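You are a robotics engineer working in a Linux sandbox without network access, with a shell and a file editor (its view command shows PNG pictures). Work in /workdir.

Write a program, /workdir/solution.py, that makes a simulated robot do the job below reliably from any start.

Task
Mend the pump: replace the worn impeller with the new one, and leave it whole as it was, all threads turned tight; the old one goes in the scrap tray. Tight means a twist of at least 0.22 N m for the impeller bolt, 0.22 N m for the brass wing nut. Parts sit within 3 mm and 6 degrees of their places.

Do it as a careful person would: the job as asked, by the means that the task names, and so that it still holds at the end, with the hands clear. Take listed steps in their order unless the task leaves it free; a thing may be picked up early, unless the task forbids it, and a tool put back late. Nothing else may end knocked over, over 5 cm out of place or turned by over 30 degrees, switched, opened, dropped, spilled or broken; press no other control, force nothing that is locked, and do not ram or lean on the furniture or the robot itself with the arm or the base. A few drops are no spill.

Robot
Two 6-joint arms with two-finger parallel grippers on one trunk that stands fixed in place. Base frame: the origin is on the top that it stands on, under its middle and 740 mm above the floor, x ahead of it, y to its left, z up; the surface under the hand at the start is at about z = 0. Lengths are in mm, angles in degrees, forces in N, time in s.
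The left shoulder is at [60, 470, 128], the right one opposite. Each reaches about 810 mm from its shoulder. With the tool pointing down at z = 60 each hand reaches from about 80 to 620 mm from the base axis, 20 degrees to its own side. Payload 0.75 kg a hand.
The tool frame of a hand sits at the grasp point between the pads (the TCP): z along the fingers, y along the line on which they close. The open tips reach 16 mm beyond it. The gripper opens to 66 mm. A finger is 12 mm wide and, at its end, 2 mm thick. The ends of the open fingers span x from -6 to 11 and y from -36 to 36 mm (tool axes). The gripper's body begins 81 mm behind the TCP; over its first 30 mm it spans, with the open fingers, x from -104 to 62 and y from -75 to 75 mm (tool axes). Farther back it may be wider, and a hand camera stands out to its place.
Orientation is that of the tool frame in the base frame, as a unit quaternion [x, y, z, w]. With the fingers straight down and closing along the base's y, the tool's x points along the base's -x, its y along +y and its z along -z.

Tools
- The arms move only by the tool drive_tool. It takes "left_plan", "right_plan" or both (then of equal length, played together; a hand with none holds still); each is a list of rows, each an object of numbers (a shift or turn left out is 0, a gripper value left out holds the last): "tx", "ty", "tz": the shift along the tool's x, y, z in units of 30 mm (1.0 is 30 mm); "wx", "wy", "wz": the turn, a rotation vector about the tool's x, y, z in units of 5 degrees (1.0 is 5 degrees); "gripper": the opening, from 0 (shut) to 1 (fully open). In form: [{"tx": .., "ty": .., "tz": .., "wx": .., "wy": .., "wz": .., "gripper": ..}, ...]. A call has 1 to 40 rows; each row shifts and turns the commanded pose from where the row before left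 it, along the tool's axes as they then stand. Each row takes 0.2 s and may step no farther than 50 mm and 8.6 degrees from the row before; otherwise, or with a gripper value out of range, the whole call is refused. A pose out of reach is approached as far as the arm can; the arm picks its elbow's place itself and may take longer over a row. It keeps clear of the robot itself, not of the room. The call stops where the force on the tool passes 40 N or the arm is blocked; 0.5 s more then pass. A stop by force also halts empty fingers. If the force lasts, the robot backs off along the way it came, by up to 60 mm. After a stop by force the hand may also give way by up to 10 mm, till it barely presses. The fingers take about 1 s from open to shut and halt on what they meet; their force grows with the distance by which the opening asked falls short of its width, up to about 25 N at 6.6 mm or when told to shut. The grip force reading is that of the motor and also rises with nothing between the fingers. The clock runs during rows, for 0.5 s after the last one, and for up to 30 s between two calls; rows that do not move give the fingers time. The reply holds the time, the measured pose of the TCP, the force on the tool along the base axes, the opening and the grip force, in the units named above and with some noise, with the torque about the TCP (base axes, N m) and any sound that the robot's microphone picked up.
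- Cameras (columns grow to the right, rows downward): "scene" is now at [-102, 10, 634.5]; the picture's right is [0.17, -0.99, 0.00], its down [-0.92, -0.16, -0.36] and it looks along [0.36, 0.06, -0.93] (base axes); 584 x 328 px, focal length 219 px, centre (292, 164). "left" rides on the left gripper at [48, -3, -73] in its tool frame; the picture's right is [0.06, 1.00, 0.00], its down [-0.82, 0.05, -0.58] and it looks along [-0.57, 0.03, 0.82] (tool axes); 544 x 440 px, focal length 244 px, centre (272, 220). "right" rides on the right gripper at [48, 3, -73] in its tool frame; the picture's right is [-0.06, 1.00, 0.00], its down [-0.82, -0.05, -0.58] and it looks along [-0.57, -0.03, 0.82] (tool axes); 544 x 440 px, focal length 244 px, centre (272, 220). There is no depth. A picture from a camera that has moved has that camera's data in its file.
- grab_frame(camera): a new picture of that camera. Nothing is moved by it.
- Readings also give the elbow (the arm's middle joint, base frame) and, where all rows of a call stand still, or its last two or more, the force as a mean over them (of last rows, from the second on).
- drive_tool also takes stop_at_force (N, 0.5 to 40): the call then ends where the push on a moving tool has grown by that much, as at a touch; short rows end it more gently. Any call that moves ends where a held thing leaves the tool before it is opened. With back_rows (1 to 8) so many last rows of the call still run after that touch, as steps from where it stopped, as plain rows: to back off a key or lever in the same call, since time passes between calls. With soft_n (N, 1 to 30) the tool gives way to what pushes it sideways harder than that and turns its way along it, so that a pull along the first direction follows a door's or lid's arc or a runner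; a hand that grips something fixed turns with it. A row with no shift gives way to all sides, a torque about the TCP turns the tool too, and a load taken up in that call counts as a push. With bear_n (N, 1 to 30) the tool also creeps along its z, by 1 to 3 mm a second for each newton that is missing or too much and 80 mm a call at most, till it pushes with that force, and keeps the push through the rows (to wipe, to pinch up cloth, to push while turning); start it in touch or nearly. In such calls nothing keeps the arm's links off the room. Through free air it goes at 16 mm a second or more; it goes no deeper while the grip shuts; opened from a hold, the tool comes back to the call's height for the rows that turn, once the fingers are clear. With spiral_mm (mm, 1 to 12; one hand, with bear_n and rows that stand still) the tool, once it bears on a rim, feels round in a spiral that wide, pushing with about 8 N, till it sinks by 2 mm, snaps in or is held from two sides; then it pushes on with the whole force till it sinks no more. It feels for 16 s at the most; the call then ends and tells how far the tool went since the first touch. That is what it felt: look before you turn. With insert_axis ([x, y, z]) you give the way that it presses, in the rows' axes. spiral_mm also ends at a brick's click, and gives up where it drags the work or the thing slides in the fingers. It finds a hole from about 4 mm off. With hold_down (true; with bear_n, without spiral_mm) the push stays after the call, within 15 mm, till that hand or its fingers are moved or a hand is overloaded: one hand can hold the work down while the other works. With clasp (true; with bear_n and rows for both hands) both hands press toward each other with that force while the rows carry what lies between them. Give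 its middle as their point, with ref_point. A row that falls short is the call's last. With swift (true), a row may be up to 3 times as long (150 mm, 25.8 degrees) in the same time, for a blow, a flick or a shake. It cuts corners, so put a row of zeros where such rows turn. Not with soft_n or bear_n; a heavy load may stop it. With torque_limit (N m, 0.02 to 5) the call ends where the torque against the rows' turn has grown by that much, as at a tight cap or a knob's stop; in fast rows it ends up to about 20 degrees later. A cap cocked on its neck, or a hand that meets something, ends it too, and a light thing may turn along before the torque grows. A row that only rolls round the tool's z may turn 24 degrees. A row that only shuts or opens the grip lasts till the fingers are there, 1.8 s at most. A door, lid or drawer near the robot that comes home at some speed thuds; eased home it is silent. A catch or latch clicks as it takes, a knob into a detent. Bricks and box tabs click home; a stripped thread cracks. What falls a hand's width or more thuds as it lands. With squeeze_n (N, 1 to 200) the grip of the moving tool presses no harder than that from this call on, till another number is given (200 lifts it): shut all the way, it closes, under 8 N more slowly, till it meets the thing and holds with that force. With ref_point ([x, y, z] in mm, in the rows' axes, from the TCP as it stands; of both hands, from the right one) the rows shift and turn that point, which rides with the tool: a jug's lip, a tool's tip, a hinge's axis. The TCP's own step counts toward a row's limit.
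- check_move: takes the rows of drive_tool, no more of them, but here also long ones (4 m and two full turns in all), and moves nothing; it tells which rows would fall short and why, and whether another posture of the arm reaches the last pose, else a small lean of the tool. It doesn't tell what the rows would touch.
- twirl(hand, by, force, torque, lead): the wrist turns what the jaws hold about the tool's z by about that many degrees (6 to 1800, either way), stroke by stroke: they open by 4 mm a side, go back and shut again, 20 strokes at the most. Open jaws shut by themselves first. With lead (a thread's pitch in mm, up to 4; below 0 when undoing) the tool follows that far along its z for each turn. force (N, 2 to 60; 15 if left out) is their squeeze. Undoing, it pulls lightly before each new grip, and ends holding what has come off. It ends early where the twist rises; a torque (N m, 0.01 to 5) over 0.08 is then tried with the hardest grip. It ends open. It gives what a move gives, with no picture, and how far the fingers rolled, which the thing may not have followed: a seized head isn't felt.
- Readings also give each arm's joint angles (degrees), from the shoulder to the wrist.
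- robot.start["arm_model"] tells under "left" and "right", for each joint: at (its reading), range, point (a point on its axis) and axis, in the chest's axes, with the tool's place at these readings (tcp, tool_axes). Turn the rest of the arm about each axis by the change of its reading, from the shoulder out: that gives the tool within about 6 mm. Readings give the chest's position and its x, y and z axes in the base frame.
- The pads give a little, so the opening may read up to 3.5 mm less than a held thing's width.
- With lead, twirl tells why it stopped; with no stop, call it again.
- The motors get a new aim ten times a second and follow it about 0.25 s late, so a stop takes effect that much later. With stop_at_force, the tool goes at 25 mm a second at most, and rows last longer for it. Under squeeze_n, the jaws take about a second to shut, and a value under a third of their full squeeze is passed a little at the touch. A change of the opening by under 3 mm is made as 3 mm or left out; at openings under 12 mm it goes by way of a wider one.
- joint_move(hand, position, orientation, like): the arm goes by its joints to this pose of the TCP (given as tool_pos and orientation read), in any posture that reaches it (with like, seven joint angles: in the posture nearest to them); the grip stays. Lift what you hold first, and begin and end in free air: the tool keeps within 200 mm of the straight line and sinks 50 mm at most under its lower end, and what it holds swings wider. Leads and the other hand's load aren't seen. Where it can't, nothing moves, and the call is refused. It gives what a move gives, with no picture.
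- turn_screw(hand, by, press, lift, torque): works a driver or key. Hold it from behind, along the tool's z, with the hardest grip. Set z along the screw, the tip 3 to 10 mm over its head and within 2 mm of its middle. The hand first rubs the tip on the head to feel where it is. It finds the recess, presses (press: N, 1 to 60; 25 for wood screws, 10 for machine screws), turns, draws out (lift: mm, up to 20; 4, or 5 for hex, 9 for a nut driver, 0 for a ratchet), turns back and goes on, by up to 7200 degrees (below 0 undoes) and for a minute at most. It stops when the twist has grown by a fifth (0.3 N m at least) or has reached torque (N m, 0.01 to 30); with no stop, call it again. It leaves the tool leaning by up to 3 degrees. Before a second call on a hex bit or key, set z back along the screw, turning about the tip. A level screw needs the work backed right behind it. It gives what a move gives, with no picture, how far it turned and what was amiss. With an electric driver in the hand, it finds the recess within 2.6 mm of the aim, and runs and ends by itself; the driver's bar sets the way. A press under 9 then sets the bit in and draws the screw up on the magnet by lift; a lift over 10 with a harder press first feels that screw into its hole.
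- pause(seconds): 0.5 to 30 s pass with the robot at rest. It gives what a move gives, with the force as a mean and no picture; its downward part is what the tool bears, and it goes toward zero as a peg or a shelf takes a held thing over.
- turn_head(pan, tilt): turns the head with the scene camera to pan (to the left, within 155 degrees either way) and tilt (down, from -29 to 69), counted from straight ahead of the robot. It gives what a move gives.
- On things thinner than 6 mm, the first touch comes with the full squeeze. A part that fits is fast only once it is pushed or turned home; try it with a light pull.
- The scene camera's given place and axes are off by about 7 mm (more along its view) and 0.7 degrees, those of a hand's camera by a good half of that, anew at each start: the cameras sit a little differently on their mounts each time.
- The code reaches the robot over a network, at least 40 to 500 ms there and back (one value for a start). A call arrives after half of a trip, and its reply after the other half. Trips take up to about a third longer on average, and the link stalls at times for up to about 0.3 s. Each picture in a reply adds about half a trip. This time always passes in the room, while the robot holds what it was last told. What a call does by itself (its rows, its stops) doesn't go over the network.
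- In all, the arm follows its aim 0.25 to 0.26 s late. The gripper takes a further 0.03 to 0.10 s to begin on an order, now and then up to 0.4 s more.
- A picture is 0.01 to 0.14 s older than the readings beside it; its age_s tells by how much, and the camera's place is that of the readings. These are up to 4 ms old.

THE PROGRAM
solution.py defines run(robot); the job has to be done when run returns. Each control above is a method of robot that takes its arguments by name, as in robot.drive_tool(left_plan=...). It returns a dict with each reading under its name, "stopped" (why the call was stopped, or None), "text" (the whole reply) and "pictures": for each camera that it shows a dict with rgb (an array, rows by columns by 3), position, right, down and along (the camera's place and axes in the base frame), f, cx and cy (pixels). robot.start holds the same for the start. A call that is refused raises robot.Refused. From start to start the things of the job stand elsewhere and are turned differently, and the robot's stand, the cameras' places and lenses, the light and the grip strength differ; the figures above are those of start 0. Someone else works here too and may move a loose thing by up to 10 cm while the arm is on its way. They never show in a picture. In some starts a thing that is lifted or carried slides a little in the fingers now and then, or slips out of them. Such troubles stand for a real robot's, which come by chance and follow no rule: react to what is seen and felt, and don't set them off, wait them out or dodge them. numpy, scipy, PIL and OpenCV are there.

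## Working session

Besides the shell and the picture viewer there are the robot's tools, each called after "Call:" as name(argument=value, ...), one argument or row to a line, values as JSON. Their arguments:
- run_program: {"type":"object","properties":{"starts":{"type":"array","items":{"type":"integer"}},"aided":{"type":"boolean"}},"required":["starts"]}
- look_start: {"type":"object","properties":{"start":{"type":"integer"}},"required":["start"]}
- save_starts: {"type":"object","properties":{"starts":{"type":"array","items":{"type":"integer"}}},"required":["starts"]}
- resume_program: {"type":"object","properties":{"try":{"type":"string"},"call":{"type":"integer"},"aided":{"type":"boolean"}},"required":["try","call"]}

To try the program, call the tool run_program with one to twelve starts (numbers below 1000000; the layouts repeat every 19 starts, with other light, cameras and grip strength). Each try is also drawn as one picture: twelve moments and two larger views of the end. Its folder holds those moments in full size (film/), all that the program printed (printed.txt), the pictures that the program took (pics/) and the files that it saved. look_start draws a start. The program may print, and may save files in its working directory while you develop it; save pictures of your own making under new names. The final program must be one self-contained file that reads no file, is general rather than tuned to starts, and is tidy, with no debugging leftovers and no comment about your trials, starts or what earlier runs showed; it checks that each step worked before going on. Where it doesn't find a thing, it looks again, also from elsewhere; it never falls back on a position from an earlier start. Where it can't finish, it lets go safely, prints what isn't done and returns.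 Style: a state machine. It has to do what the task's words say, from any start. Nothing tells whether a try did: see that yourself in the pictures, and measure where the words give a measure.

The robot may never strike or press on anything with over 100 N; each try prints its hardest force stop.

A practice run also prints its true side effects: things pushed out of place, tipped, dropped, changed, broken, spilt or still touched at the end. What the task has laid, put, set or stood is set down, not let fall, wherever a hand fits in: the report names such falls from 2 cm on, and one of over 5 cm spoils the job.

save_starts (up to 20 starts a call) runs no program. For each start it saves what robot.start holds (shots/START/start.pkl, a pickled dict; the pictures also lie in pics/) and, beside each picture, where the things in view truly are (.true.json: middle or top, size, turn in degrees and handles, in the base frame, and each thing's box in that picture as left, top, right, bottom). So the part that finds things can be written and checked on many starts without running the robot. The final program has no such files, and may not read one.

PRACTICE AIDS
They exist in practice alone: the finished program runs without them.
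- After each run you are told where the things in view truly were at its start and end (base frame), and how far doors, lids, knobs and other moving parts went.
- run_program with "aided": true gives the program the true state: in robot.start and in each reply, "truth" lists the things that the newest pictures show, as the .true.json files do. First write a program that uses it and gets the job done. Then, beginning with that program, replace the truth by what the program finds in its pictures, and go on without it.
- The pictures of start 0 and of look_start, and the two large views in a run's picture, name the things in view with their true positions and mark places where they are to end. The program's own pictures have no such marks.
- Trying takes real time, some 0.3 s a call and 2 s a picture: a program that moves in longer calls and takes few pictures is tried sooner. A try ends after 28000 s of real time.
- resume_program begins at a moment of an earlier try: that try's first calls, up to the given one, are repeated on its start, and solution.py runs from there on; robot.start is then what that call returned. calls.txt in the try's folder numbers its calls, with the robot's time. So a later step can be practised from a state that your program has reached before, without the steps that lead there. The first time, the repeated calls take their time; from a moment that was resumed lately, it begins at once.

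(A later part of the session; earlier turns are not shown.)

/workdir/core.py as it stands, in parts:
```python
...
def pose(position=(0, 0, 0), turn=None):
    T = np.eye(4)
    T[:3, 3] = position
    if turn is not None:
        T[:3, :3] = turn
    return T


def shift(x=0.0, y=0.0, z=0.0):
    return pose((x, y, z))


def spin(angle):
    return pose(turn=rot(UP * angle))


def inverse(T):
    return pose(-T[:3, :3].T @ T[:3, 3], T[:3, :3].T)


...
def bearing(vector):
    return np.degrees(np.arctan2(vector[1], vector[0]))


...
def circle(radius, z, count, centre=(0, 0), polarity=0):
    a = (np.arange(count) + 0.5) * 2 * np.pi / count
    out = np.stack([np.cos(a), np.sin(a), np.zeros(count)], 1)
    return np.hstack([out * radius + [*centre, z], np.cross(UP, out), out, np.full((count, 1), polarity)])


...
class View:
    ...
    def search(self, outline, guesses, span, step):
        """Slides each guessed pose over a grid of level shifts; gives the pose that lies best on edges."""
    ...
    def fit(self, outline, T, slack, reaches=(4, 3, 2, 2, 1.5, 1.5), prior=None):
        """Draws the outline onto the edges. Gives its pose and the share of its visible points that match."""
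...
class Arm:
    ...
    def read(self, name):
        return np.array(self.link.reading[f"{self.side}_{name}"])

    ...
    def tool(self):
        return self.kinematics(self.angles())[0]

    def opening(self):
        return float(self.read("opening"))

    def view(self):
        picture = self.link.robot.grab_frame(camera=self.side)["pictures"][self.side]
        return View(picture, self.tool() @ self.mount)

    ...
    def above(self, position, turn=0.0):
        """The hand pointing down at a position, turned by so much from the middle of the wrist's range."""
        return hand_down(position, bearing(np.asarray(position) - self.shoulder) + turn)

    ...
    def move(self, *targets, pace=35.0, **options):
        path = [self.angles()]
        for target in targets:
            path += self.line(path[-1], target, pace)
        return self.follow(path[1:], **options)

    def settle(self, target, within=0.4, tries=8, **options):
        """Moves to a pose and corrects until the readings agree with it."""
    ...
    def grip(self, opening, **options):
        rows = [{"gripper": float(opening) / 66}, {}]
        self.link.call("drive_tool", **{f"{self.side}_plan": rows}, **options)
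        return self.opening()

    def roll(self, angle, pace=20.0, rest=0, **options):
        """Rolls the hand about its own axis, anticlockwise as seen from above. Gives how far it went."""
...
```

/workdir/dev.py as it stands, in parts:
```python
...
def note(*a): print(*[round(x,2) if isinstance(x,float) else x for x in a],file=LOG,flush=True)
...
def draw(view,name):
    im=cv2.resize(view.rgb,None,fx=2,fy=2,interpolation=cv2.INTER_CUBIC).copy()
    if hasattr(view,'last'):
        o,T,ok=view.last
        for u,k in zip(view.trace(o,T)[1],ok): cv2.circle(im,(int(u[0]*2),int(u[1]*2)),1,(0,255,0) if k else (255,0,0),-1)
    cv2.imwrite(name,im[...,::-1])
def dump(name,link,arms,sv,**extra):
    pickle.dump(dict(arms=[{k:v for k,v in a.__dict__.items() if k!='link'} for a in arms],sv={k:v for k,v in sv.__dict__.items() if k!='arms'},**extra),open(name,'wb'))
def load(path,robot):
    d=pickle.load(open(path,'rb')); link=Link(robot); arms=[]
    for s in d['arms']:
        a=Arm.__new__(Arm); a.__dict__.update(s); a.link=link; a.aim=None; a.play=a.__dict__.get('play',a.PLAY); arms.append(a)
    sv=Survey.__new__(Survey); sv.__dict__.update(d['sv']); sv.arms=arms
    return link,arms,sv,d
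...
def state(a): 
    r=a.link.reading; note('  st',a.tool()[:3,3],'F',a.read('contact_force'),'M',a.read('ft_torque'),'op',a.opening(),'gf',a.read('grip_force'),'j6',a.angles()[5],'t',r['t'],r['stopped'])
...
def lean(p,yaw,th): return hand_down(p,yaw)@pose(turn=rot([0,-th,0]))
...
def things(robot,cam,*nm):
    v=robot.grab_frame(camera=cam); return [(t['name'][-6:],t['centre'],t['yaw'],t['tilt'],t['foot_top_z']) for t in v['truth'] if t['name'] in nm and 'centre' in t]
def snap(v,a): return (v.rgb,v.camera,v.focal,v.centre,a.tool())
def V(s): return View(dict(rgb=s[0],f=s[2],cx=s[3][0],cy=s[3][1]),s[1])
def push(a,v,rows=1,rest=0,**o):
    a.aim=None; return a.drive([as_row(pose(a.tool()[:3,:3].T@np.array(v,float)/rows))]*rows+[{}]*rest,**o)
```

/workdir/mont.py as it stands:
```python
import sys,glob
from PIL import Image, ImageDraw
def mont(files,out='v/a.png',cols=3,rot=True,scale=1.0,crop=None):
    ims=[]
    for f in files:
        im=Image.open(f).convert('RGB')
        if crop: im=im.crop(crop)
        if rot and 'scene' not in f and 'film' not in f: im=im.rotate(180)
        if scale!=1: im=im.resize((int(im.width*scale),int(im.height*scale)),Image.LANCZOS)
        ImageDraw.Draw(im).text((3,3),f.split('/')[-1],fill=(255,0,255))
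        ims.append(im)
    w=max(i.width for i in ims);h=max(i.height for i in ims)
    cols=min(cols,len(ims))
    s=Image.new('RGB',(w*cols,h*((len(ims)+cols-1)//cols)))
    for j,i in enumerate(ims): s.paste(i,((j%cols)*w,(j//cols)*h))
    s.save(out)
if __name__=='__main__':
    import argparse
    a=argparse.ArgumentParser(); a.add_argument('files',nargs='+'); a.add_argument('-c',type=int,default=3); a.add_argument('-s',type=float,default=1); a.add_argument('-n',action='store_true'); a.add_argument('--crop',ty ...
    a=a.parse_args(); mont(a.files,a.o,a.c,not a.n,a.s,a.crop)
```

```bash
cd /workdir; cat runs/032_start14/log.txt
```

```text
tip [-0.23  0.69 -3.39] yaw 88.34 tilt [0.27 0.41] M [-0.35  0.09  0.01] eff [-0.42  1.37  3.47  0.01 -0.36 -0.02] op 13.9 33.1 
tip [-0.74  0.25 -3.44] yaw 92.97 tilt [-0.27 -0.28] M [ 0.47 -0.13 -0.1 ] eff [-0.79 -3.26  0.21 -0.01  0.5  -0.03] op 13.9 32.7 [('r bolt', [190.0, 50.0, 120.0], -90.0, 0, [109.0, 131.0]), ('ex key', [189.0, 51.0, 185.0], 93.0, 1, [127.0, 244.0])]
tip [-1.04  0.04 -3.39] yaw 97.35 tilt [ 0.73 -0.38] M [-0.43  0.17 -0.22] eff [-0.29  5.    2.73 -0.01 -0.41 -0.29] op 13.9 33.3 [('r bolt', [190.0, 50.0, 120.0], -90.0, 0, [109.0, 131.0]), ('ex key', [190.0, 51.0, 185.0], 97.0, 1, [127.0, 244.0])]
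tip [-1.02  0.41 -3.52] yaw 102.84 tilt [-0.09 -0.38] M [ 0.17  0.   -0.27] eff [-1.1   5.32  0.7  -0.04  0.22 -0.23] op 13.9 33.1 [('r bolt', [190.0, 50.0, 120.0], -84.0, 0, [109.0, 131.0]), ('ex key', [189.0, 51.0, 185.0], 102.0, 1, [127.0, 244.0])]
tip [-0.51  1.23 -3.58] yaw 108.29 tilt [ 0.13 -0.24] M [-0.02  0.1  -0.24] eff [-0.55  5.58  1.65 -0.07  0.02 -0.26] op 13.9 33.4 [('r bolt', [190.0, 50.0, 120.0], -79.0, 0, [109.0, 131.0]), ('ex key', [190.0, 51.0, 185.0], 108.0, 2, [126.0, 244.0])]
tip [-0.13  1.68 -3.61] yaw 113.33 tilt [-0.25 -0.65] M [ 0.05  0.01 -0.2 ] eff [-0.79  6.62  1.89 -0.01  0.1  -0.17] op 13.9 32.9 [('r bolt', [190.0, 50.0, 120.0], -73.0, 0, [109.0, 131.0]), ('ex key', [189.0, 51.0, 185.0], 113.0, 1, [126.0, 244.0])]
tip [-0.21  1.69 -3.58] yaw 118.16 tilt [ 0.07 -0.49] M [ 0.12 -0.06 -0.18] eff [-0.98  6.79  1.78  0.03  0.19 -0.11] op 13.9 32.8 [('r bolt', [190.0, 50.0, 120.0], -68.0, 0, [109.0, 131.0]), ('ex key', [190.0, 51.0, 185.0], 118.0, 2, [126.0, 245.0])]
tip [-0.13  1.84 -3.59] yaw 123.0 tilt [-0.08 -0.27] M [-0.07  0.05 -0.14] eff [-0.53  7.41  2.89 -0.   -0.03 -0.16] op 13.9 33.4 [('r bolt', [190.0, 50.0, 120.0], -63.0, 0, [109.0, 131.0]), ('ex key', [189.0, 52.0, 185.0], 123.0, 2, [126.0, 245.0])]
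tip [-0.02  2.17 -3.63] yaw 128.43 tilt [-0.02 -0.77] M [ 0.31 -0.09 -0.19] eff [-0.81  6.97  2.13 -0.01  0.37 -0.05] op 13.9 33.1 [('r bolt', [190.0, 50.0, 120.0], -58.0, 0, [109.0, 131.0]), ('ex key', [189.0, 51.0, 185.0], 128.0, 1, [126.0, 244.0])]
tip [-0.12  0.94 -3.67] yaw 132.81 tilt [-0.   -0.19] M [ 0.32 -0.11 -0.21] eff [-1.24  7.43  2.29  0.01  0.39 -0.05] op 13.9 33.4 [('r bolt', [190.0, 50.0, 120.0], -53.0, 0, [109.0, 131.0]), ('ex key', [189.0, 51.0, 185.0], 133.0, 1, [126.0, 244.0])]
tip [ 0.01 -1.07 -3.57] yaw 128.24 tilt [-1.07 -0.22] M [-0.05  0.17  0.13] eff [-0.31 -2.55  1.77 -0.15 -0.14  0.04] op 13.9 33.2 [('r bolt', [190.0, 50.0, 120.0], -55.0, 0, [109.0, 131.0]), ('ex key', [188.0, 50.0, 185.0], 128.0, 2, [126.0, 245.0])]
tip [-0.36 -1.18 -4.09] yaw 122.68 tilt [-0.01  0.15] M [-0.32  0.13  0.12] eff [ 0.3  -1.2   1.95 -0.02 -0.37 -0.02] op 13.9 32.6 [('r bolt', [190.0, 50.0, 120.0], -56.0, 0, [109.0, 131.0]), ('ex key', [189.0, 50.0, 185.0], 123.0, 1, [127.0, 244.0])]
tip [-0.68 -0.37 -4.12] yaw 118.28 tilt [-0.1  -0.13] M [-0.3   0.03  0.13] eff [ 0.46 -1.26  2.2   0.07 -0.32  0.05] op 13.9 33.2 [('r bolt', [190.0, 50.0, 120.0], -57.0, 0, [109.0, 131.0]), ('ex key', [189.0, 51.0, 185.0], 118.0, 1, [127.0, 244.0])]
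tip [-0.63  0.78 -3.91] yaw 112.63 tilt [ 0.29 -0.53] M [-0.15  0.24  0.08] eff [-0.21 -1.24  1.59 -0.18 -0.23 -0.06] op 13.9 33.1 [('r bolt', [190.0, 50.0, 120.0], -61.0, 0, [109.0, 131.0]), ('ex key', [190.0, 51.0, 185.0], 113.0, 1, [127.0, 244.0])]
tip [-0.22  1.03 -3.76] yaw 108.27 tilt [-0.02 -0.35] M [-0.43  0.33  0.13] eff [-0.03  0.6   3.05 -0.17 -0.53 -0.08] op 13.9 32.9 [('r bolt', [190.0, 50.0, 120.0], -66.0, 0, [109.0, 131.0]), ('ex key', [190.0, 51.0, 185.0], 108.0, 1, [126.0, 244.0])]
tip [-0.11  0.97 -3.84] yaw 102.75 tilt [-0.15 -0.14] M [-0.27  0.3   0.14] eff [ 0.17 -0.76  2.51 -0.21 -0.37 -0.03] op 13.9 33.3 [('r bolt', [190.0, 50.0, 120.0], -71.0, 0, [109.0, 131.0]), ('ex key', [190.0, 51.0, 185.0], 103.0, 2, [126.0, 244.0])]
tip [ 0.49  0.62 -3.99] yaw 98.01 tilt [-0.48 -0.52] M [-0.05  0.27  0.11] eff [-0.62 -1.12  2.51 -0.25 -0.15 -0.03] op 13.9 33.1 [('r bolt', [190.0, 50.0, 120.0], -75.0, 0, [109.0, 131.0]), ('ex key', [190.0, 51.0, 185.0], 98.0, 1, [127.0, 244.0])]
tip [ 0.39 -0.21 -3.92] yaw 93.55 tilt [-0.16 -0.34] M [0.16 0.08 0.18] eff [-0.   -0.3   2.03 -0.13  0.1   0.12] op 13.9 33.2 [('r bolt', [190.0, 50.0, 120.0], -79.0, 0, [109.0, 131.0]), ('ex key', [190.0, 51.0, 185.0], 94.0, 1, [127.0, 244.0])]
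tip [ 0.26 -1.01 -3.99] yaw 87.99 tilt [-0.33  0.18] M [-0.06  0.25  0.26] eff [-0.18  1.43  2.35 -0.24 -0.15  0.12] op 13.9 33.5 [('r bolt', [190.0, 50.0, 120.0], -85.0, 0, [109.0, 131.0]), ('ex key', [190.0, 51.0, 185.0], 89.0, 1, [127.0, 244.0])]
tip [ 0.15 -1.13 -3.89] yaw 83.11 tilt [-0.28 -0.49] M [-0.34  0.23  0.26] eff [ 0.11 -0.01  2.73 -0.15 -0.4   0.15] op 13.9 33.0 [('r bolt', [190.0, 50.0, 120.0], -89.0, 0, [109.0, 131.0]), ('ex key', [190.0, 50.0, 185.0], 84.0, 0, [127.0, 243.0])]
```

```bash
cd /workdir; cat > solution.py <<'E'
import sys; sys.path.insert(0,'/workdir')
from dev import *
def run(robot):
    link,(L,R),sv,d=load('/workdir/runs/031_start14/state.pkl',robot); a=R; rel=d['rel']; c=d['c']
    def at(p,yaw): return pose(p)@spin(yaw)@inverse(rel)
    def rec(look=True):
        K=a.tool()@rel; th=things(robot,'left','yellow hex key','impeller bolt'); note('tip',K[:3,3]-c,'yaw',bearing(K[:3,0]),'M',a.read('ft_torque'),'op',a.opening(),a.read('grip_force'),[(t[2],t[3]) for t in th],[l for l in link.reading['text'].split('\n') if 'sound' in l or 'crack' in l])
    for yaw in list(range(84,26,-4)):
        a.move(at(c+[0,0,-6.5],yaw),rest=2); rec()
E
```

```text
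(no output)
```

Call:
resume_program(
  try="031_start14",
  call=342,
  aided=true,
)

```text
start 14: the program ran to its end; ended at 543 s after 30 calls; force stops 0; side effects: pump key is still touched; picture: runs/033_start14/film.png
truly, at the start (base frame, mm): new impeller middle [122.0, -127.0, 10.0], turned -100.0 degrees; pump strainer middle [190.0, 50.0, 134.0], turned -90.0 degrees; brass wing nut middle [190.0, 112.0, 154.0], turned -90.0 degrees; brass wing nut middle [190.0, -12.0, 154.0], turned -90.0 degrees; worn impeller middle [190.0, 50.0, 108.0], turned -90.0 degrees; scrap tray top [63.0, -282.0, 4.0], turned 75.0 degrees; yellow hex key middle [259.0, -186.0, 62.0], turned 0.0 degrees; leaflet middle [446.0, 203.0, 133.0], turned -88.0 degrees; scrap tray middle [63.0, -282.0, 15.0], turned -105.0 degrees
truly, at the end (base frame, mm): new impeller middle [122.0, -127.0, 10.0], turned -100.0 degrees; pump strainer middle [185.0, 257.0, 26.0], turned -90.0 degrees; impeller bolt middle [190.0, 50.0, 120.0], turned -124.0 degrees; brass wing nut middle [58.0, 232.0, 12.0], turned -148.0 degrees; worn impeller middle [190.0, 50.0, 108.0], turned -90.0 degrees; scrap tray top [63.0, -282.0, 4.0], turned 75.0 degrees; yellow hex key middle [190.0, 50.0, 185.0], turned 47.0 degrees; leaflet middle [446.0, 203.0, 133.0], turned -88.0 degrees; scrap tray middle [63.0, -282.0, 15.0], turned -105.0 degrees
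```

```bash
cd /workdir; cat runs/033_start14/log.txt
```

```text
tip [-0.29  0.59 -3.38] yaw 84.12 M [-0.03  0.15  0.03] op 13.9 32.9 [(-90.0, 0), (84.0, 1)] []
tip [-0.25  0.16 -3.36] yaw 80.62 M [-0.08  0.13  0.34] op 13.9 33.1 [(-91.0, 0), (81.0, 1)] []
tip [-0.02  0.22 -3.42] yaw 76.2 M [-0.08  0.11  0.35] op 13.9 33.1 [(-95.0, 0), (77.0, 1)] []
tip [ 0.09  0.22 -3.33] yaw 72.55 M [0.12 0.08 0.5 ] op 13.9 32.9 [(-98.0, 0), (74.0, 1)] []
tip [ 0.7   1.19 -3.29] yaw 68.41 M [0.13 0.05 0.56] op 14.1 32.9 [(-101.0, 0), (71.0, 2)] []
tip [ 0.72  1.71 -3.34] yaw 64.06 M [ 0.25 -0.03  0.65] op 14.3 33.1 [(-105.0, 0), (67.0, 2)] []
tip [ 1.08  1.95 -3.35] yaw 60.34 M [0.28 0.   0.74] op 14.3 33.1 [(-108.0, 0), (64.0, 2)] []
tip [ 0.2   1.49 -3.41] yaw 56.17 M [0.39 0.01 0.79] op 14.6 32.9 [(-111.0, 0), (61.0, 1)] []
tip [ 0.51  1.16 -3.49] yaw 52.03 M [0.86 0.02 1.07] op 14.6 32.6 [(-114.0, 0), (57.0, 1)] []
tip [-0.32 -0.93 -3.65] yaw 48.23 M [1.12 0.07 1.27] op 15.3 33.2 [(-115.0, 0), (56.0, 0)] []
tip [-0.31 -0.77 -3.69] yaw 44.54 M [1.37 0.05 1.52] op 15.3 33.5 [(-119.0, 0), (52.0, 0)] []
tip [-1.06 -0.64 -3.75] yaw 40.22 M [ 1.46 -0.06  1.69] op 15.5 33.3 [(-122.0, 0), (49.0, 0)] []
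tip [-0.87 -0.23 -3.73] yaw 38.58 M [ 2.15 -0.12  2.37] op 15.6 32.7 [(-123.0, 0), (47.0, 0)] []
tip [-0.95 -0.23 -3.72] yaw 38.45 M [ 2.01 -0.22  2.28] op 15.6 33.5 [(-124.0, 0), (47.0, 0)] []
tip [-0.96 -0.19 -3.72] yaw 38.39 M [ 1.81 -0.12  2.21] op 15.6 33.2 [(-124.0, 0), (47.0, 0)] []
```

```bash
cd /workdir; ls runs/033_start14/film | tail -4; python mont.py $(ls runs/033_start14/film/* | tail -2) $(ls runs/033_start14/pics/*.png | tail -1) -c 2 -s 0.8
```

```text
08_543s.png
09_543s.png
10_543s.png
11_543s.png
```

View /workdir/v/a.png

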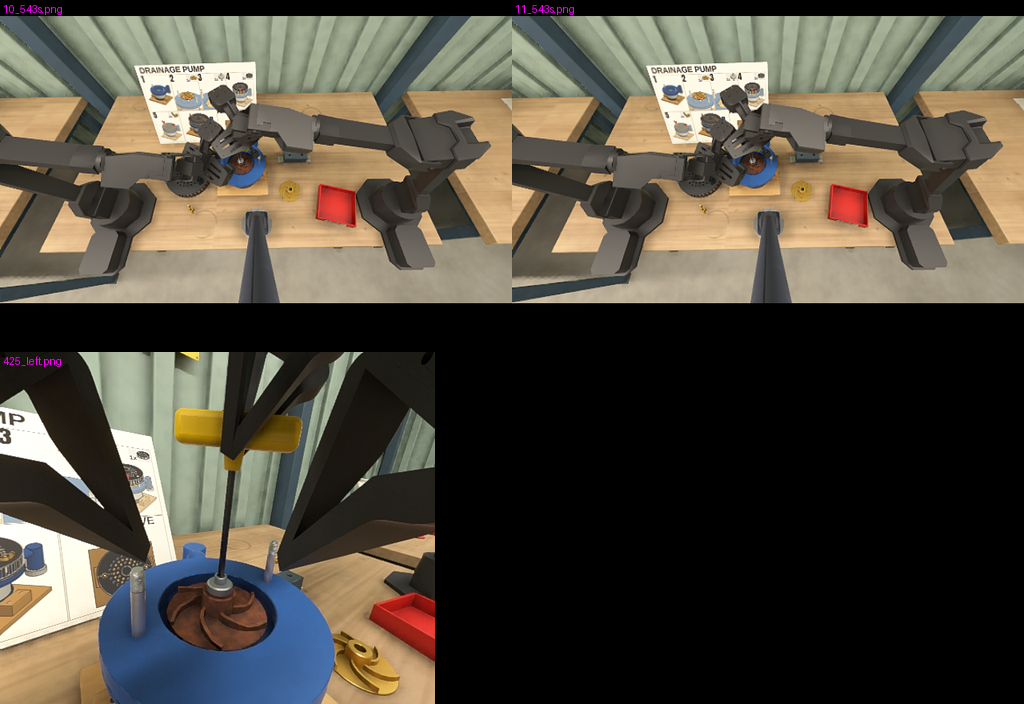

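```bash
cd /workdir; sed -n 358,362p runs/032_start14/calls.txt; cat runs/010_start14/solution.py | head -40; cat >> dev.py <<'E'
def glide(a,rel,goal,depth=6,stalls=4,within=1.5,log=True):
    A=spin(bearing(goal-a.shoulder))[:3,:3]
    def err(): return A.T@((a.tool()@rel)[:3,3]-goal)
    E=[np.r_[err(),0,0]]; stall=0
    for k in range(70):
        e=E[-1]
        push(a,A@np.r_[np.clip(-.6*e[0],-.5,.5),np.clip(-.6*e[1],-1,1),-1.0]); E.append(np.r_[err(),(A.T@a.read('contact_force'))[[0,2]]])
        stall=stall+1 if E[-1][2]<within and E[-2][2]-E[-1][2]<.25 else 0
        if stall>=stalls or E[-1][2]<-depth: break
    if log: note('glide',len(E),'\n',np.round(np.array(E)[-16:].T,1))
    return E[-1][2]
E
cat > solution.py <<'E'
import sys; sys.path.insert(0,'/workdir')
from dev import *
def run(robot):
    link,(L,R),sv,d=load('/workdir/runs/031_start14/state.pkl',robot); a=R; rel=d['rel']; c=d['c']; shots=[]
    def shot(a): shots.append(snap(a.view(),a))
    def at(p,yaw): return pose(p)@spin(yaw)@inverse(rel)
    L.move(lean(c+[-60,120,110],-45,10))
    a.move(at(c+[0,0,-5],128)); a.move(at(c+[0,0,15],128),pace=5); a.move(at(c+[0,0,60],100))
    hole=np.array([259,-186,40.])
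    a.move(at(hole+[0,0,150],30)); a.move(at(hole+[0,0,25],0),rest=2); shot(a)
    v=V(shots[-1]); O=np.vstack([circle(4,0,24,polarity=1),circle(4,0,24,(0,45),polarity=1)])
    T=v.search(O,[pose(hole)],8,.5); T,s=v.fit(O,T,[5,5,.5,.1,.1,2]); note(T[:3,3],s); draw(v,'hole.png')
    glide(a,rel,T[:3,3],8); shot(a); note(things(robot,'right','yellow hex key'))
    dump('state.pkl',link,[L,R],sv,shots=shots,rel=rel,c=c,hole=T[:3,3])
E
```

```text
358 532.1 s grab_frame
359 533.7 s drive_tool
360 533.9 s grab_frame
361 535.3 s drive_tool
362 535.4 s grab_frame
import sys; sys.path.insert(0,'/workdir')
from dev import *
def run(robot):
    link,(L,R),sv,d=load('/workdir/runs/008_start14/state.pkl',robot); a=L; G=d['G']
    for k in range(24):
        a.grip(0); a.roll(180)
        if k>=11:
            v=robot.grab_frame(camera='left'); t=truth(v,'brass wing nut')[0]; note(k,t['centre'],t['yaw'],t['tilt']); state(a); extra(link.reading)
            T=a.tool(); s=a.move(shift(z=2.5)@T,rest=2); note('pull',gap(T,a.tool()),s); state(a)
            if gap(T,a.tool())[2]>1.3 and a.read('contact_force')[2]>-12: break
        a.grip(52); a.roll(-180); 
        if k%2 or k>10: a.settle(shift(z=(k+1)*.625)@G,1.0,tries=3)
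    dump('state.pkl',link,[L,R],sv,G=G)
    note(a.move(shift(z=15)@a.tool(),pace=3,stop_at_force=12)); state(a); v=robot.grab_frame(camera='left'); note(truth(v,'brass wing nut')[0])
    a.move(shift(z=15)@a.tool()); a.view()
```

Call:
resume_program(
  try="032_start14",
  call=360,
  aided=true,
)

```text
start 14: the program ran to its end; ended at 574 s after 37 calls; force stops 0; side effects: pump key is still touched; picture: runs/034_start14/film.png
truly, at the start (base frame, mm): new impeller middle [122.0, -127.0, 10.0], turned -100.0 degrees; pump strainer middle [190.0, 50.0, 134.0], turned -90.0 degrees; brass wing nut middle [190.0, 112.0, 154.0], turned -90.0 degrees; brass wing nut middle [190.0, -12.0, 154.0], turned -90.0 degrees; worn impeller middle [190.0, 50.0, 108.0], turned -90.0 degrees; scrap tray top [63.0, -282.0, 4.0], turned 75.0 degrees; yellow hex key middle [259.0, -186.0, 62.0], turned 0.0 degrees; leaflet middle [446.0, 203.0, 133.0], turned -88.0 degrees; scrap tray middle [63.0, -282.0, 15.0], turned -105.0 degrees
truly, at the end (base frame, mm): new impeller middle [122.0, -127.0, 10.0], turned -100.0 degrees; pump strainer middle [185.0, 257.0, 26.0], turned -90.0 degrees; impeller bolt middle [190.0, 50.0, 120.0], turned -53.0 degrees; brass wing nut middle [58.0, 232.0, 12.0], turned -148.0 degrees; brass wing nut middle [354.0, -276.0, 12.0], turned -113.0 degrees; worn impeller middle [190.0, 50.0, 108.0], turned -90.0 degrees; scrap tray top [63.0, -282.0, 4.0], turned 75.0 degrees; yellow hex key middle [259.0, -183.0, 90.0], turned 0.0 degrees; scrap tray middle [63.0, -282.0, 15.0], turned -105.0 degrees; leaflet middle [446.0, 203.0, 133.0], turned -88.0 degrees
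```

```bash
cd /workdir; cat runs/034_start14/log.txt; tail -1 runs/034_start14/calls.txt; python mont.py runs/034_start14/hole.png $(ls runs/034_start14/pics/*.png | tail -1) -c 2
```

```text
[ 259.73 -182.38   40.05] 0.31
glide 29 
 [[ 0.4  0.1  0.9 -0.5 -0.6 -0.  -0.2 -0.2  0.   0.2 -0.6 -0.5  0.2  0.6 -0.  -0.3]
 [ 0.1  0.1 -0.3 -0.4 -0.4 -0.3  0.1  0.3  0.3  0.4  0.1  0.1  0.   0.2 -0.1 -0.7]
 [ 6.8  6.   4.8  3.   2.6  1.7  0.5 -0.7 -1.6 -2.8 -4.3 -5.  -6.8 -7.1 -7.8 -8.6]
 [ 1.8  1.   0.9  1.9  2.2  1.5  1.8  1.7  1.8  2.2  2.5  0.6 -0.   0.5  3.2  2.8]
 [ 6.   4.7  5.4  5.1  6.   6.4  5.1  4.9  5.4  5.3  5.7  5.7  5.   5.1  6.3  5.5]]
[('ex key', [259.0, -183.0, 91.0], 0.0, 1, [32.0, 149.0])]
397 574.0 s grab_frame
```

View /workdir/v/a.png

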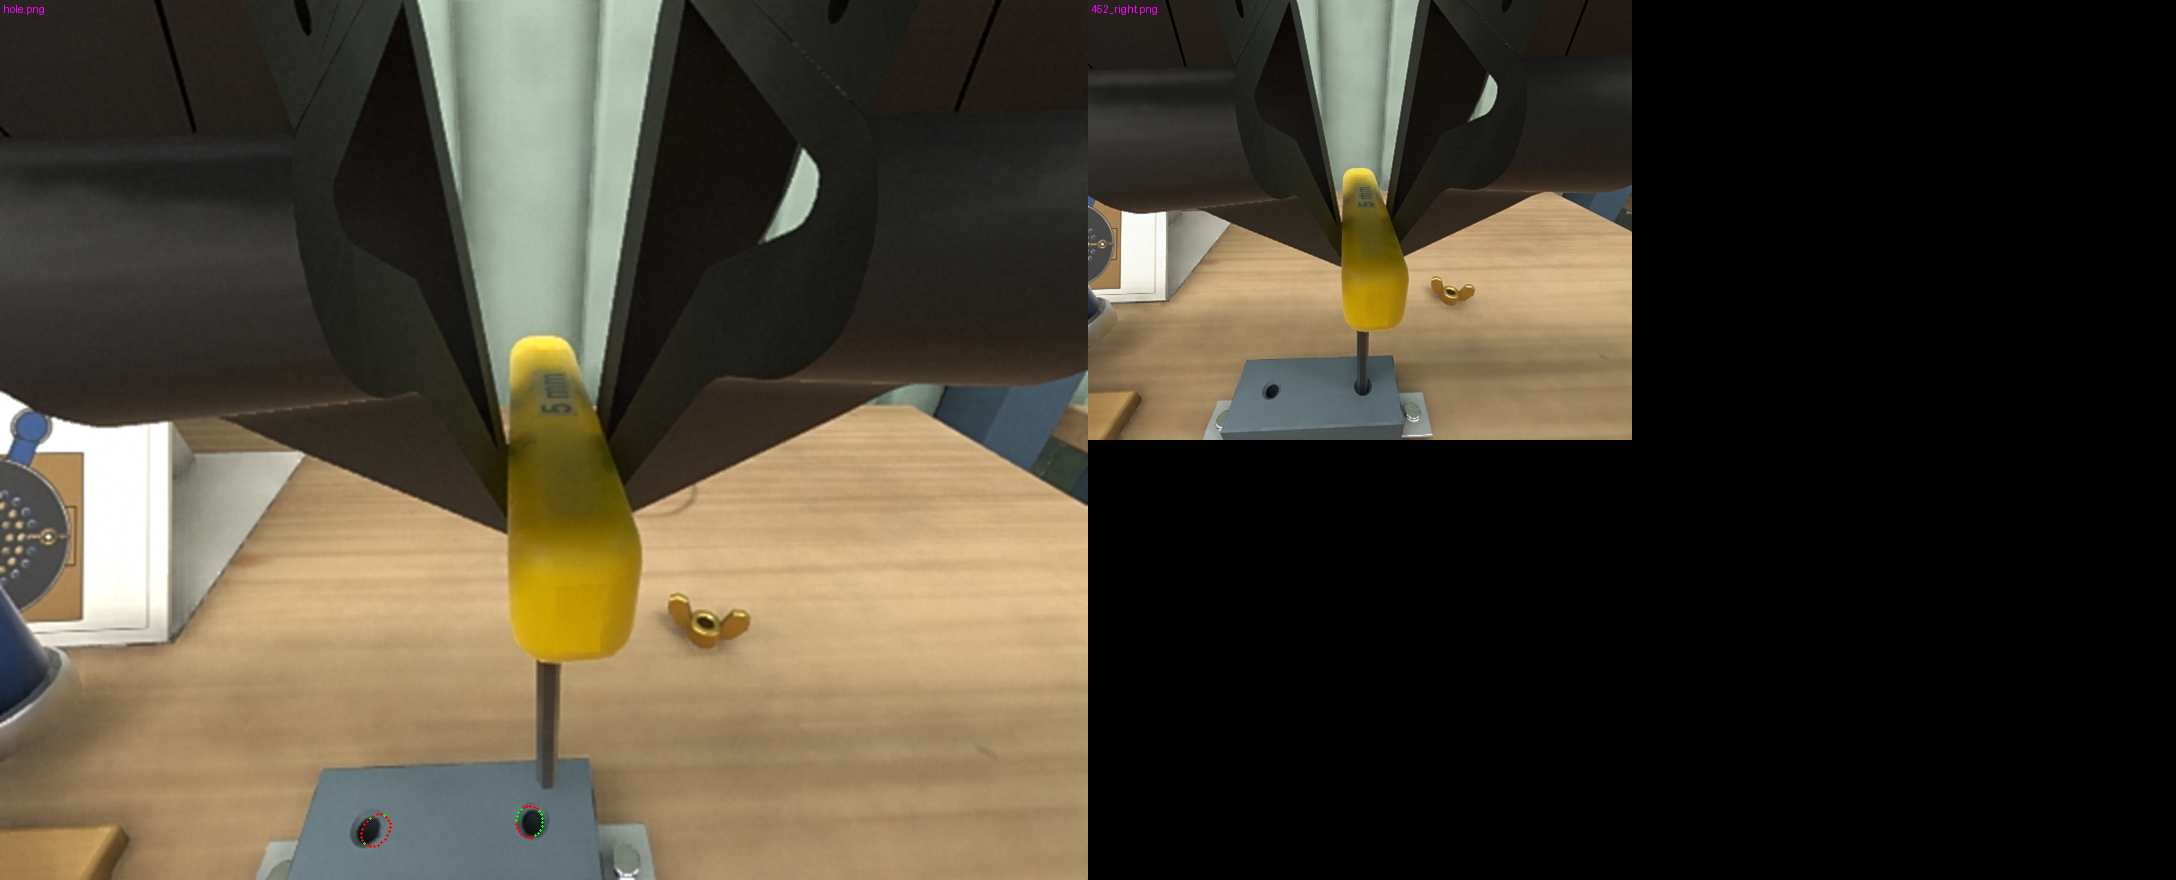

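```bash
cd /workdir; cat > solution.py <<'E'
import sys; sys.path.insert(0,'/workdir')
from dev import *
def run(robot):
    link,(L,R),sv,d=load('/workdir/runs/034_start14/state.pkl',robot); a=R; rel=d['rel']; c=d['c']; shots=[]
    def shot(a): shots.append(snap(a.view(),a))
    hole=d['hole']
    push(a,[0,0,-18],4); glide(a,rel,hole-[0,0,37],6,3,4); a.grip(45); a.move(a.tool()@shift(z=-60)); a.move(lean([280,-280,260],30,10))
    a=L; G=a.above(c+[0,0,5.5],-90)
    a.move(shift(z=60)@G,grip=34,rest=2); shot(a); a.move(shift(z=15)@G); glide(a,np.eye(4),G[:3,3]+[0,0,.5],0,log=False); state(a)
    for k in range(16):
        a.grip(0); o=a.opening(); a.roll(180,rest=1); m=a.read('ft_torque')
        note(k,o,a.opening(),m,a.tool()[:3,3]-G[:3,3],things(robot,'left','impeller bolt','worn impeller'),[l for l in link.reading['text'].split('\n') if 'sound' in l])
        a.grip(34); a.roll(-180); push(a,[0,0,.5])
    dump('state.pkl',link,[L,R],sv,shots=shots,rel=rel,c=c,hole=hole,G=G)
E
```

```text
(no output)
```

Call:
resume_program(
  try="034_start14",
  call=397,
  aided=true,
)

```text
start 14: the program ran to its end; ended at 770 s after 140 calls; force stops 0; side effects: none; picture: runs/035_start14/film.png
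truly, at the start (base frame, mm): new impeller middle [122.0, -127.0, 10.0], turned -100.0 degrees; pump strainer middle [190.0, 50.0, 134.0], turned -90.0 degrees; brass wing nut middle [190.0, 112.0, 154.0], turned -90.0 degrees; brass wing nut middle [190.0, -12.0, 154.0], turned -90.0 degrees; worn impeller middle [190.0, 50.0, 108.0], turned -90.0 degrees; scrap tray top [63.0, -282.0, 4.0], turned 75.0 degrees; yellow hex key middle [259.0, -186.0, 62.0], turned 0.0 degrees; leaflet middle [446.0, 203.0, 133.0], turned -88.0 degrees; scrap tray middle [63.0, -282.0, 15.0], turned -105.0 degrees
truly, at the end (base frame, mm): new impeller middle [122.0, -127.0, 10.0], turned -100.0 degrees; pump strainer middle [185.0, 257.0, 26.0], turned -90.0 degrees; impeller bolt middle [190.0, 50.0, 126.0], turned -64.0 degrees; brass wing nut middle [58.0, 232.0, 12.0], turned -148.0 degrees; brass wing nut middle [354.0, -276.0, 12.0], turned -113.0 degrees; worn impeller middle [190.0, 50.0, 108.0], turned -91.0 degrees; scrap tray top [63.0, -282.0, 4.0], turned 75.0 degrees; yellow hex key middle [259.0, -183.0, 62.0], turned 0.0 degrees; leaflet middle [446.0, 203.0, 133.0], turned -88.0 degrees; scrap tray middle [63.0, -282.0, 15.0], turned -105.0 degrees
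```

```bash
cd /workdir; cat runs/035_start14/log.txt; tail -1 runs/035_start14/calls.txt
```

```text
glide 16 
 [[ 0.3  0.3  0.2  0.4  0.3 -0.2 -0.3 -0.3 -0.   0.4  0.2  0.1 -0.   0.6  1.1  2.3]
 [-1.3 -1.2 -1.4 -1.2 -1.2 -0.9 -0.4  0.  -0.  -0.1  0.   0.2  0.   0.3  0.4  0.6]
 [11.  10.1  8.8  8.   7.5  6.1  5.8  4.4  3.7  2.5  1.6  0.8 -0.2 -0.2 -0.3 -0.4]
 [ 0.   1.1  2.8  1.5  3.   2.3  2.1  1.3  1.4  2.   1.2  3.4  2.1  3.4  2.7  6.9]
 [ 0.   5.1  6.1  5.9  6.7  5.3  5.3  5.5  5.9  5.4  6.   5.9  8.5 11.9 12.4 15.4]]
  st [191.26  51.15 135.  ] F [ 3.1 -7.5  4.4] M [ 0.29  0.07 -0.03] op 34.0 gf 0.0 j6 -90.18 t 621.6 None
0 18.5 18.4 [-0.07 -0.03 -0.07] [3.74 1.21 0.  ] [('r bolt', [190.0, 50.0, 121.0], 126.0, 0, [110.0, 132.0]), ('peller', [190.0, 50.0, 108.0], -91.0, 0, [98.0, 118.0])] []
1 18.4 18.5 [ 0.1  -0.16 -0.08] [3.65 1.53 0.21] [('r bolt', [190.0, 50.0, 121.0], -57.0, 0, [110.0, 132.0]), ('peller', [190.0, 50.0, 108.0], -91.0, 0, [98.0, 118.0])] []
2 18.5 18.5 [-0.19 -0.3  -0.07] [3.85 1.38 0.41] [('r bolt', [190.0, 50.0, 122.0], 121.0, 0, [111.0, 133.0]), ('peller', [190.0, 50.0, 108.0], -91.0, 0, [98.0, 118.0])] []
3 18.4 18.4 [-0.16 -0.03 -0.04] [3.65 1.17 0.2 ] [('r bolt', [190.0, 50.0, 122.0], -60.0, 0, [111.0, 133.0]), ('peller', [190.0, 50.0, 108.0], -91.0, 0, [98.0, 118.0])] []
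4 18.4 18.4 [-0.21 -0.22 -0.11] [3.55 1.2  0.51] [('r bolt', [190.0, 50.0, 123.0], 119.0, 0, [112.0, 134.0]), ('peller', [190.0, 50.0, 108.0], -91.0, 0, [98.0, 118.0])] []
5 18.4 18.4 [-0.17 -0.27 -0.06] [3.64 1.45 0.22] [('r bolt', [190.0, 50.0, 123.0], -61.0, 0, [112.0, 134.0]), ('peller', [190.0, 50.0, 108.0], -91.0, 0, [98.0, 118.0])] []
6 18.4 18.4 [-0.3  -0.22 -0.04] [2.96 1.   0.7 ] [('r bolt', [190.0, 50.0, 124.0], 118.0, 0, [113.0, 135.0]), ('peller', [190.0, 50.0, 108.0], -91.0, 0, [98.0, 118.0])] []
7 18.4 18.4 [-0.25 -0.27 -0.06] [3.34 1.26 1.38] [('r bolt', [190.0, 50.0, 124.0], -62.0, 0, [113.0, 135.0]), ('peller', [190.0, 50.0, 108.0], -91.0, 0, [98.0, 118.0])] []
8 18.4 18.4 [-0.3  -0.21 -0.08] [3.53 1.2  1.4 ] [('r bolt', [190.0, 50.0, 125.0], 117.0, 0, [114.0, 136.0]), ('peller', [190.0, 50.0, 108.0], -91.0, 0, [98.0, 118.0])] []
9 18.4 18.4 [-0.36 -0.18 -0.05] [3.65 1.34 1.22] [('r bolt', [190.0, 50.0, 125.0], -63.0, 0, [114.0, 136.0]), ('peller', [190.0, 50.0, 108.0], -91.0, 0, [98.0, 118.0])] []
10 18.4 18.4 [-0.37 -0.37 -0.05] [3.87 1.17 1.81] [('r bolt', [190.0, 50.0, 126.0], 117.0, 0, [115.0, 137.0]), ('peller', [190.0, 50.0, 108.0], -91.0, 0, [98.0, 118.0])] []
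11 18.4 18.4 [-0.17 -0.01 -0.05] [3.64 1.07 2.1 ] [('r bolt', [190.0, 50.0, 126.0], -63.0, 0, [115.0, 137.0]), ('peller', [190.0, 50.0, 108.0], -91.0, 0, [98.0, 118.0])] []
12 18.4 18.4 [-0.32 -0.08  0.  ] [2.87 1.24 2.81] [('r bolt', [190.0, 50.0, 127.0], 117.0, 0, [116.0, 138.0]), ('peller', [190.0, 50.0, 108.0], -91.0, 0, [98.0, 118.0])] []
13 18.4 18.4 [-0.33 -0.04 -0.05] [3.64 1.41 3.28] [('r bolt', [190.0, 50.0, 126.0], -64.0, 0, [115.0, 138.0]), ('peller', [190.0, 50.0, 108.0], -91.0, 0, [98.0, 118.0])] []
14 18.4 18.4 [-0.33 -0.12  0.01] [3.02 1.4  3.3 ] [('r bolt', [190.0, 50.0, 126.0], 117.0, 0, [115.0, 137.0]), ('peller', [190.0, 50.0, 108.0], -91.0, 0, [98.0, 118.0])] []
15 18.4 18.5 [-0.3  -0.19 -0.04] [3.32 1.31 3.71] [('r bolt', [190.0, 50.0, 126.0], -64.0, 0, [115.0, 137.0]), ('peller', [190.0, 50.0, 108.0], -91.0, 0, [98.0, 118.0])] []
537 770.3 s drive_tool
```

```bash
cd /workdir; cat > solution.py <<'E'
import sys; sys.path.insert(0,'/workdir')
from dev import *
def run(robot):
    link,(L,R),sv,d=load('/workdir/runs/035_start14/state.pkl',robot); a=L; rel=d['rel']; c=d['c']; shots=[]; G=d['G']
    def shot(a): shots.append(snap(a.view(),a))
    p=np.array([190.,50.3,142]); a.settle(a.above(p,-90),1,tries=3); a.grip(0); state(a)
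    push(a,[0,0,20],6); state(a); shot(a); note(things(robot,'left','impeller bolt'))
    a.move(a.above(p+[0,0,50],0)); shot(a)
    a.move(a.above(p+[0,130,70],0))
    a=R; az=bearing(p-a.shoulder); p[2]=118
    a.move(lean(p+[0,-20,110],az,25),grip=66); shot(a)
    a.move(lean(p+[0,0,22],az,25),rest=2); shot(a)
    a.move(lean(p+[0,-20,110],az,25))
    n=np.array([122,-127,20.]); az=bearing(n-a.shoulder)
    a.move(lean(n+[0,0,180],az,25)); a.move(lean(n+[0,0,70],az,25),rest=2); shot(a);  a.move(lean(n+[0,0,22],az,25),rest=2); shot(a)
    a.move(lean(n+[0,0,180],az,25))
    dump('state.pkl',link,[L,R],sv,shots=shots,rel=rel,c=c,hole=d['hole'],G=G)
E
```

```text
(no output)
```

Call:
resume_program(
  try="035_start14",
  call=537,
  aided=true,
)

```text
start 14: the program crashed; ended at 788 s after 15 calls; force stops 0; side effects: pump bolt is still touched; pump bolt does not stay where it was left; picture: runs/036_start14/film.png
truly, at the start (base frame, mm): new impeller middle [122.0, -127.0, 10.0], turned -100.0 degrees; pump strainer middle [190.0, 50.0, 134.0], turned -90.0 degrees; brass wing nut middle [190.0, 112.0, 154.0], turned -90.0 degrees; brass wing nut middle [190.0, -12.0, 154.0], turned -90.0 degrees; worn impeller middle [190.0, 50.0, 108.0], turned -90.0 degrees; scrap tray top [63.0, -282.0, 4.0], turned 75.0 degrees; yellow hex key middle [259.0, -186.0, 62.0], turned 0.0 degrees; leaflet middle [446.0, 203.0, 133.0], turned -88.0 degrees; scrap tray middle [63.0, -282.0, 15.0], turned -105.0 degrees
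truly, at the end (base frame, mm): new impeller middle [122.0, -127.0, 10.0], turned -100.0 degrees; pump strainer middle [185.0, 257.0, 26.0], turned -90.0 degrees; impeller bolt middle [186.0, 193.0, 191.0], turned 34.0 degrees; brass wing nut middle [58.0, 232.0, 12.0], turned -148.0 degrees; brass wing nut middle [354.0, -276.0, 12.0], turned -113.0 degrees; worn impeller middle [190.0, 50.0, 108.0], turned -91.0 degrees; scrap tray top [63.0, -282.0, 4.0], turned 75.0 degrees; yellow hex key middle [259.0, -183.0, 62.0], turned 0.0 degrees; leaflet middle [446.0, 203.0, 133.0], turned -88.0 degrees; scrap tray middle [63.0, -282.0, 15.0], turned -105.0 degrees
Traceback (most recent call last):
  File "solution.py", line 13, in run
    a.move(lean(p+[0,-20,110],az,25))
    ~~~~~~^^^^^^^^^^^^^^^^^^^^^^^^^^^
  File "/workdir/core.py", line 372, in move
    return self.follow(path[1:], **options)
           ~~~~~~~~~~~^^^^^^^^^^^^^^^^^^^^^
  File "/workdir/core.py", line 359, in follow
    stopped = self.drive(rows[k:k + 40], **options)
  File "/workdir/core.py", line 340, in drive
    return self.link.call("drive_tool", **{f"{self.side}_plan": rows}, **options)["stopped"]
           ~~~~~~~~~~~~~~^^^^^^^^^^^^^^^^^^^^^^^^^^^^^^^^^^^^^^^^^^^^^^^^^^^^^^^^
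  File "/workdir/core.py", line 418, in call
    reply = getattr(self.robot, name)(**arguments)
Refused: row 1 steps farther than a row can; nothing moved
```

```bash
cd /workdir; cat runs/036_start14/log.txt; tail -1 runs/036_start14/calls.txt; ls runs/036_start14/pics/*.png; python mont.py $(ls runs/036_start14/pics/*.png | sed 2d) -c 3
```

```text
    settle 2 [ 0.11 -0.15  0.99 -0.19 -0.19 -0.08]
  st [189.87  50.45 140.6 ] F [  4.7 -15.2   3.7] M [ 0.3   0.   -0.01] op 18.5 gf 33.1 j6 -90.04 t 774.6 None
  st [188.9   54.05 151.6 ] F [ 0.3 -0.3 -8.3] M [-0.28 -0.14  0.01] op 18.5 gf 33.1 j6 -90.06 t 776.5 None
[('r bolt', [189.0, 54.0, 137.0], -64.0, 1, [126.0, 148.0])]
551 787.8 s grab_frame
runs/036_start14/pics/607_left.png
runs/036_start14/pics/608_left.png
runs/036_start14/pics/610_left.png
runs/036_start14/pics/613_right.png
runs/036_start14/pics/615_right.png
```

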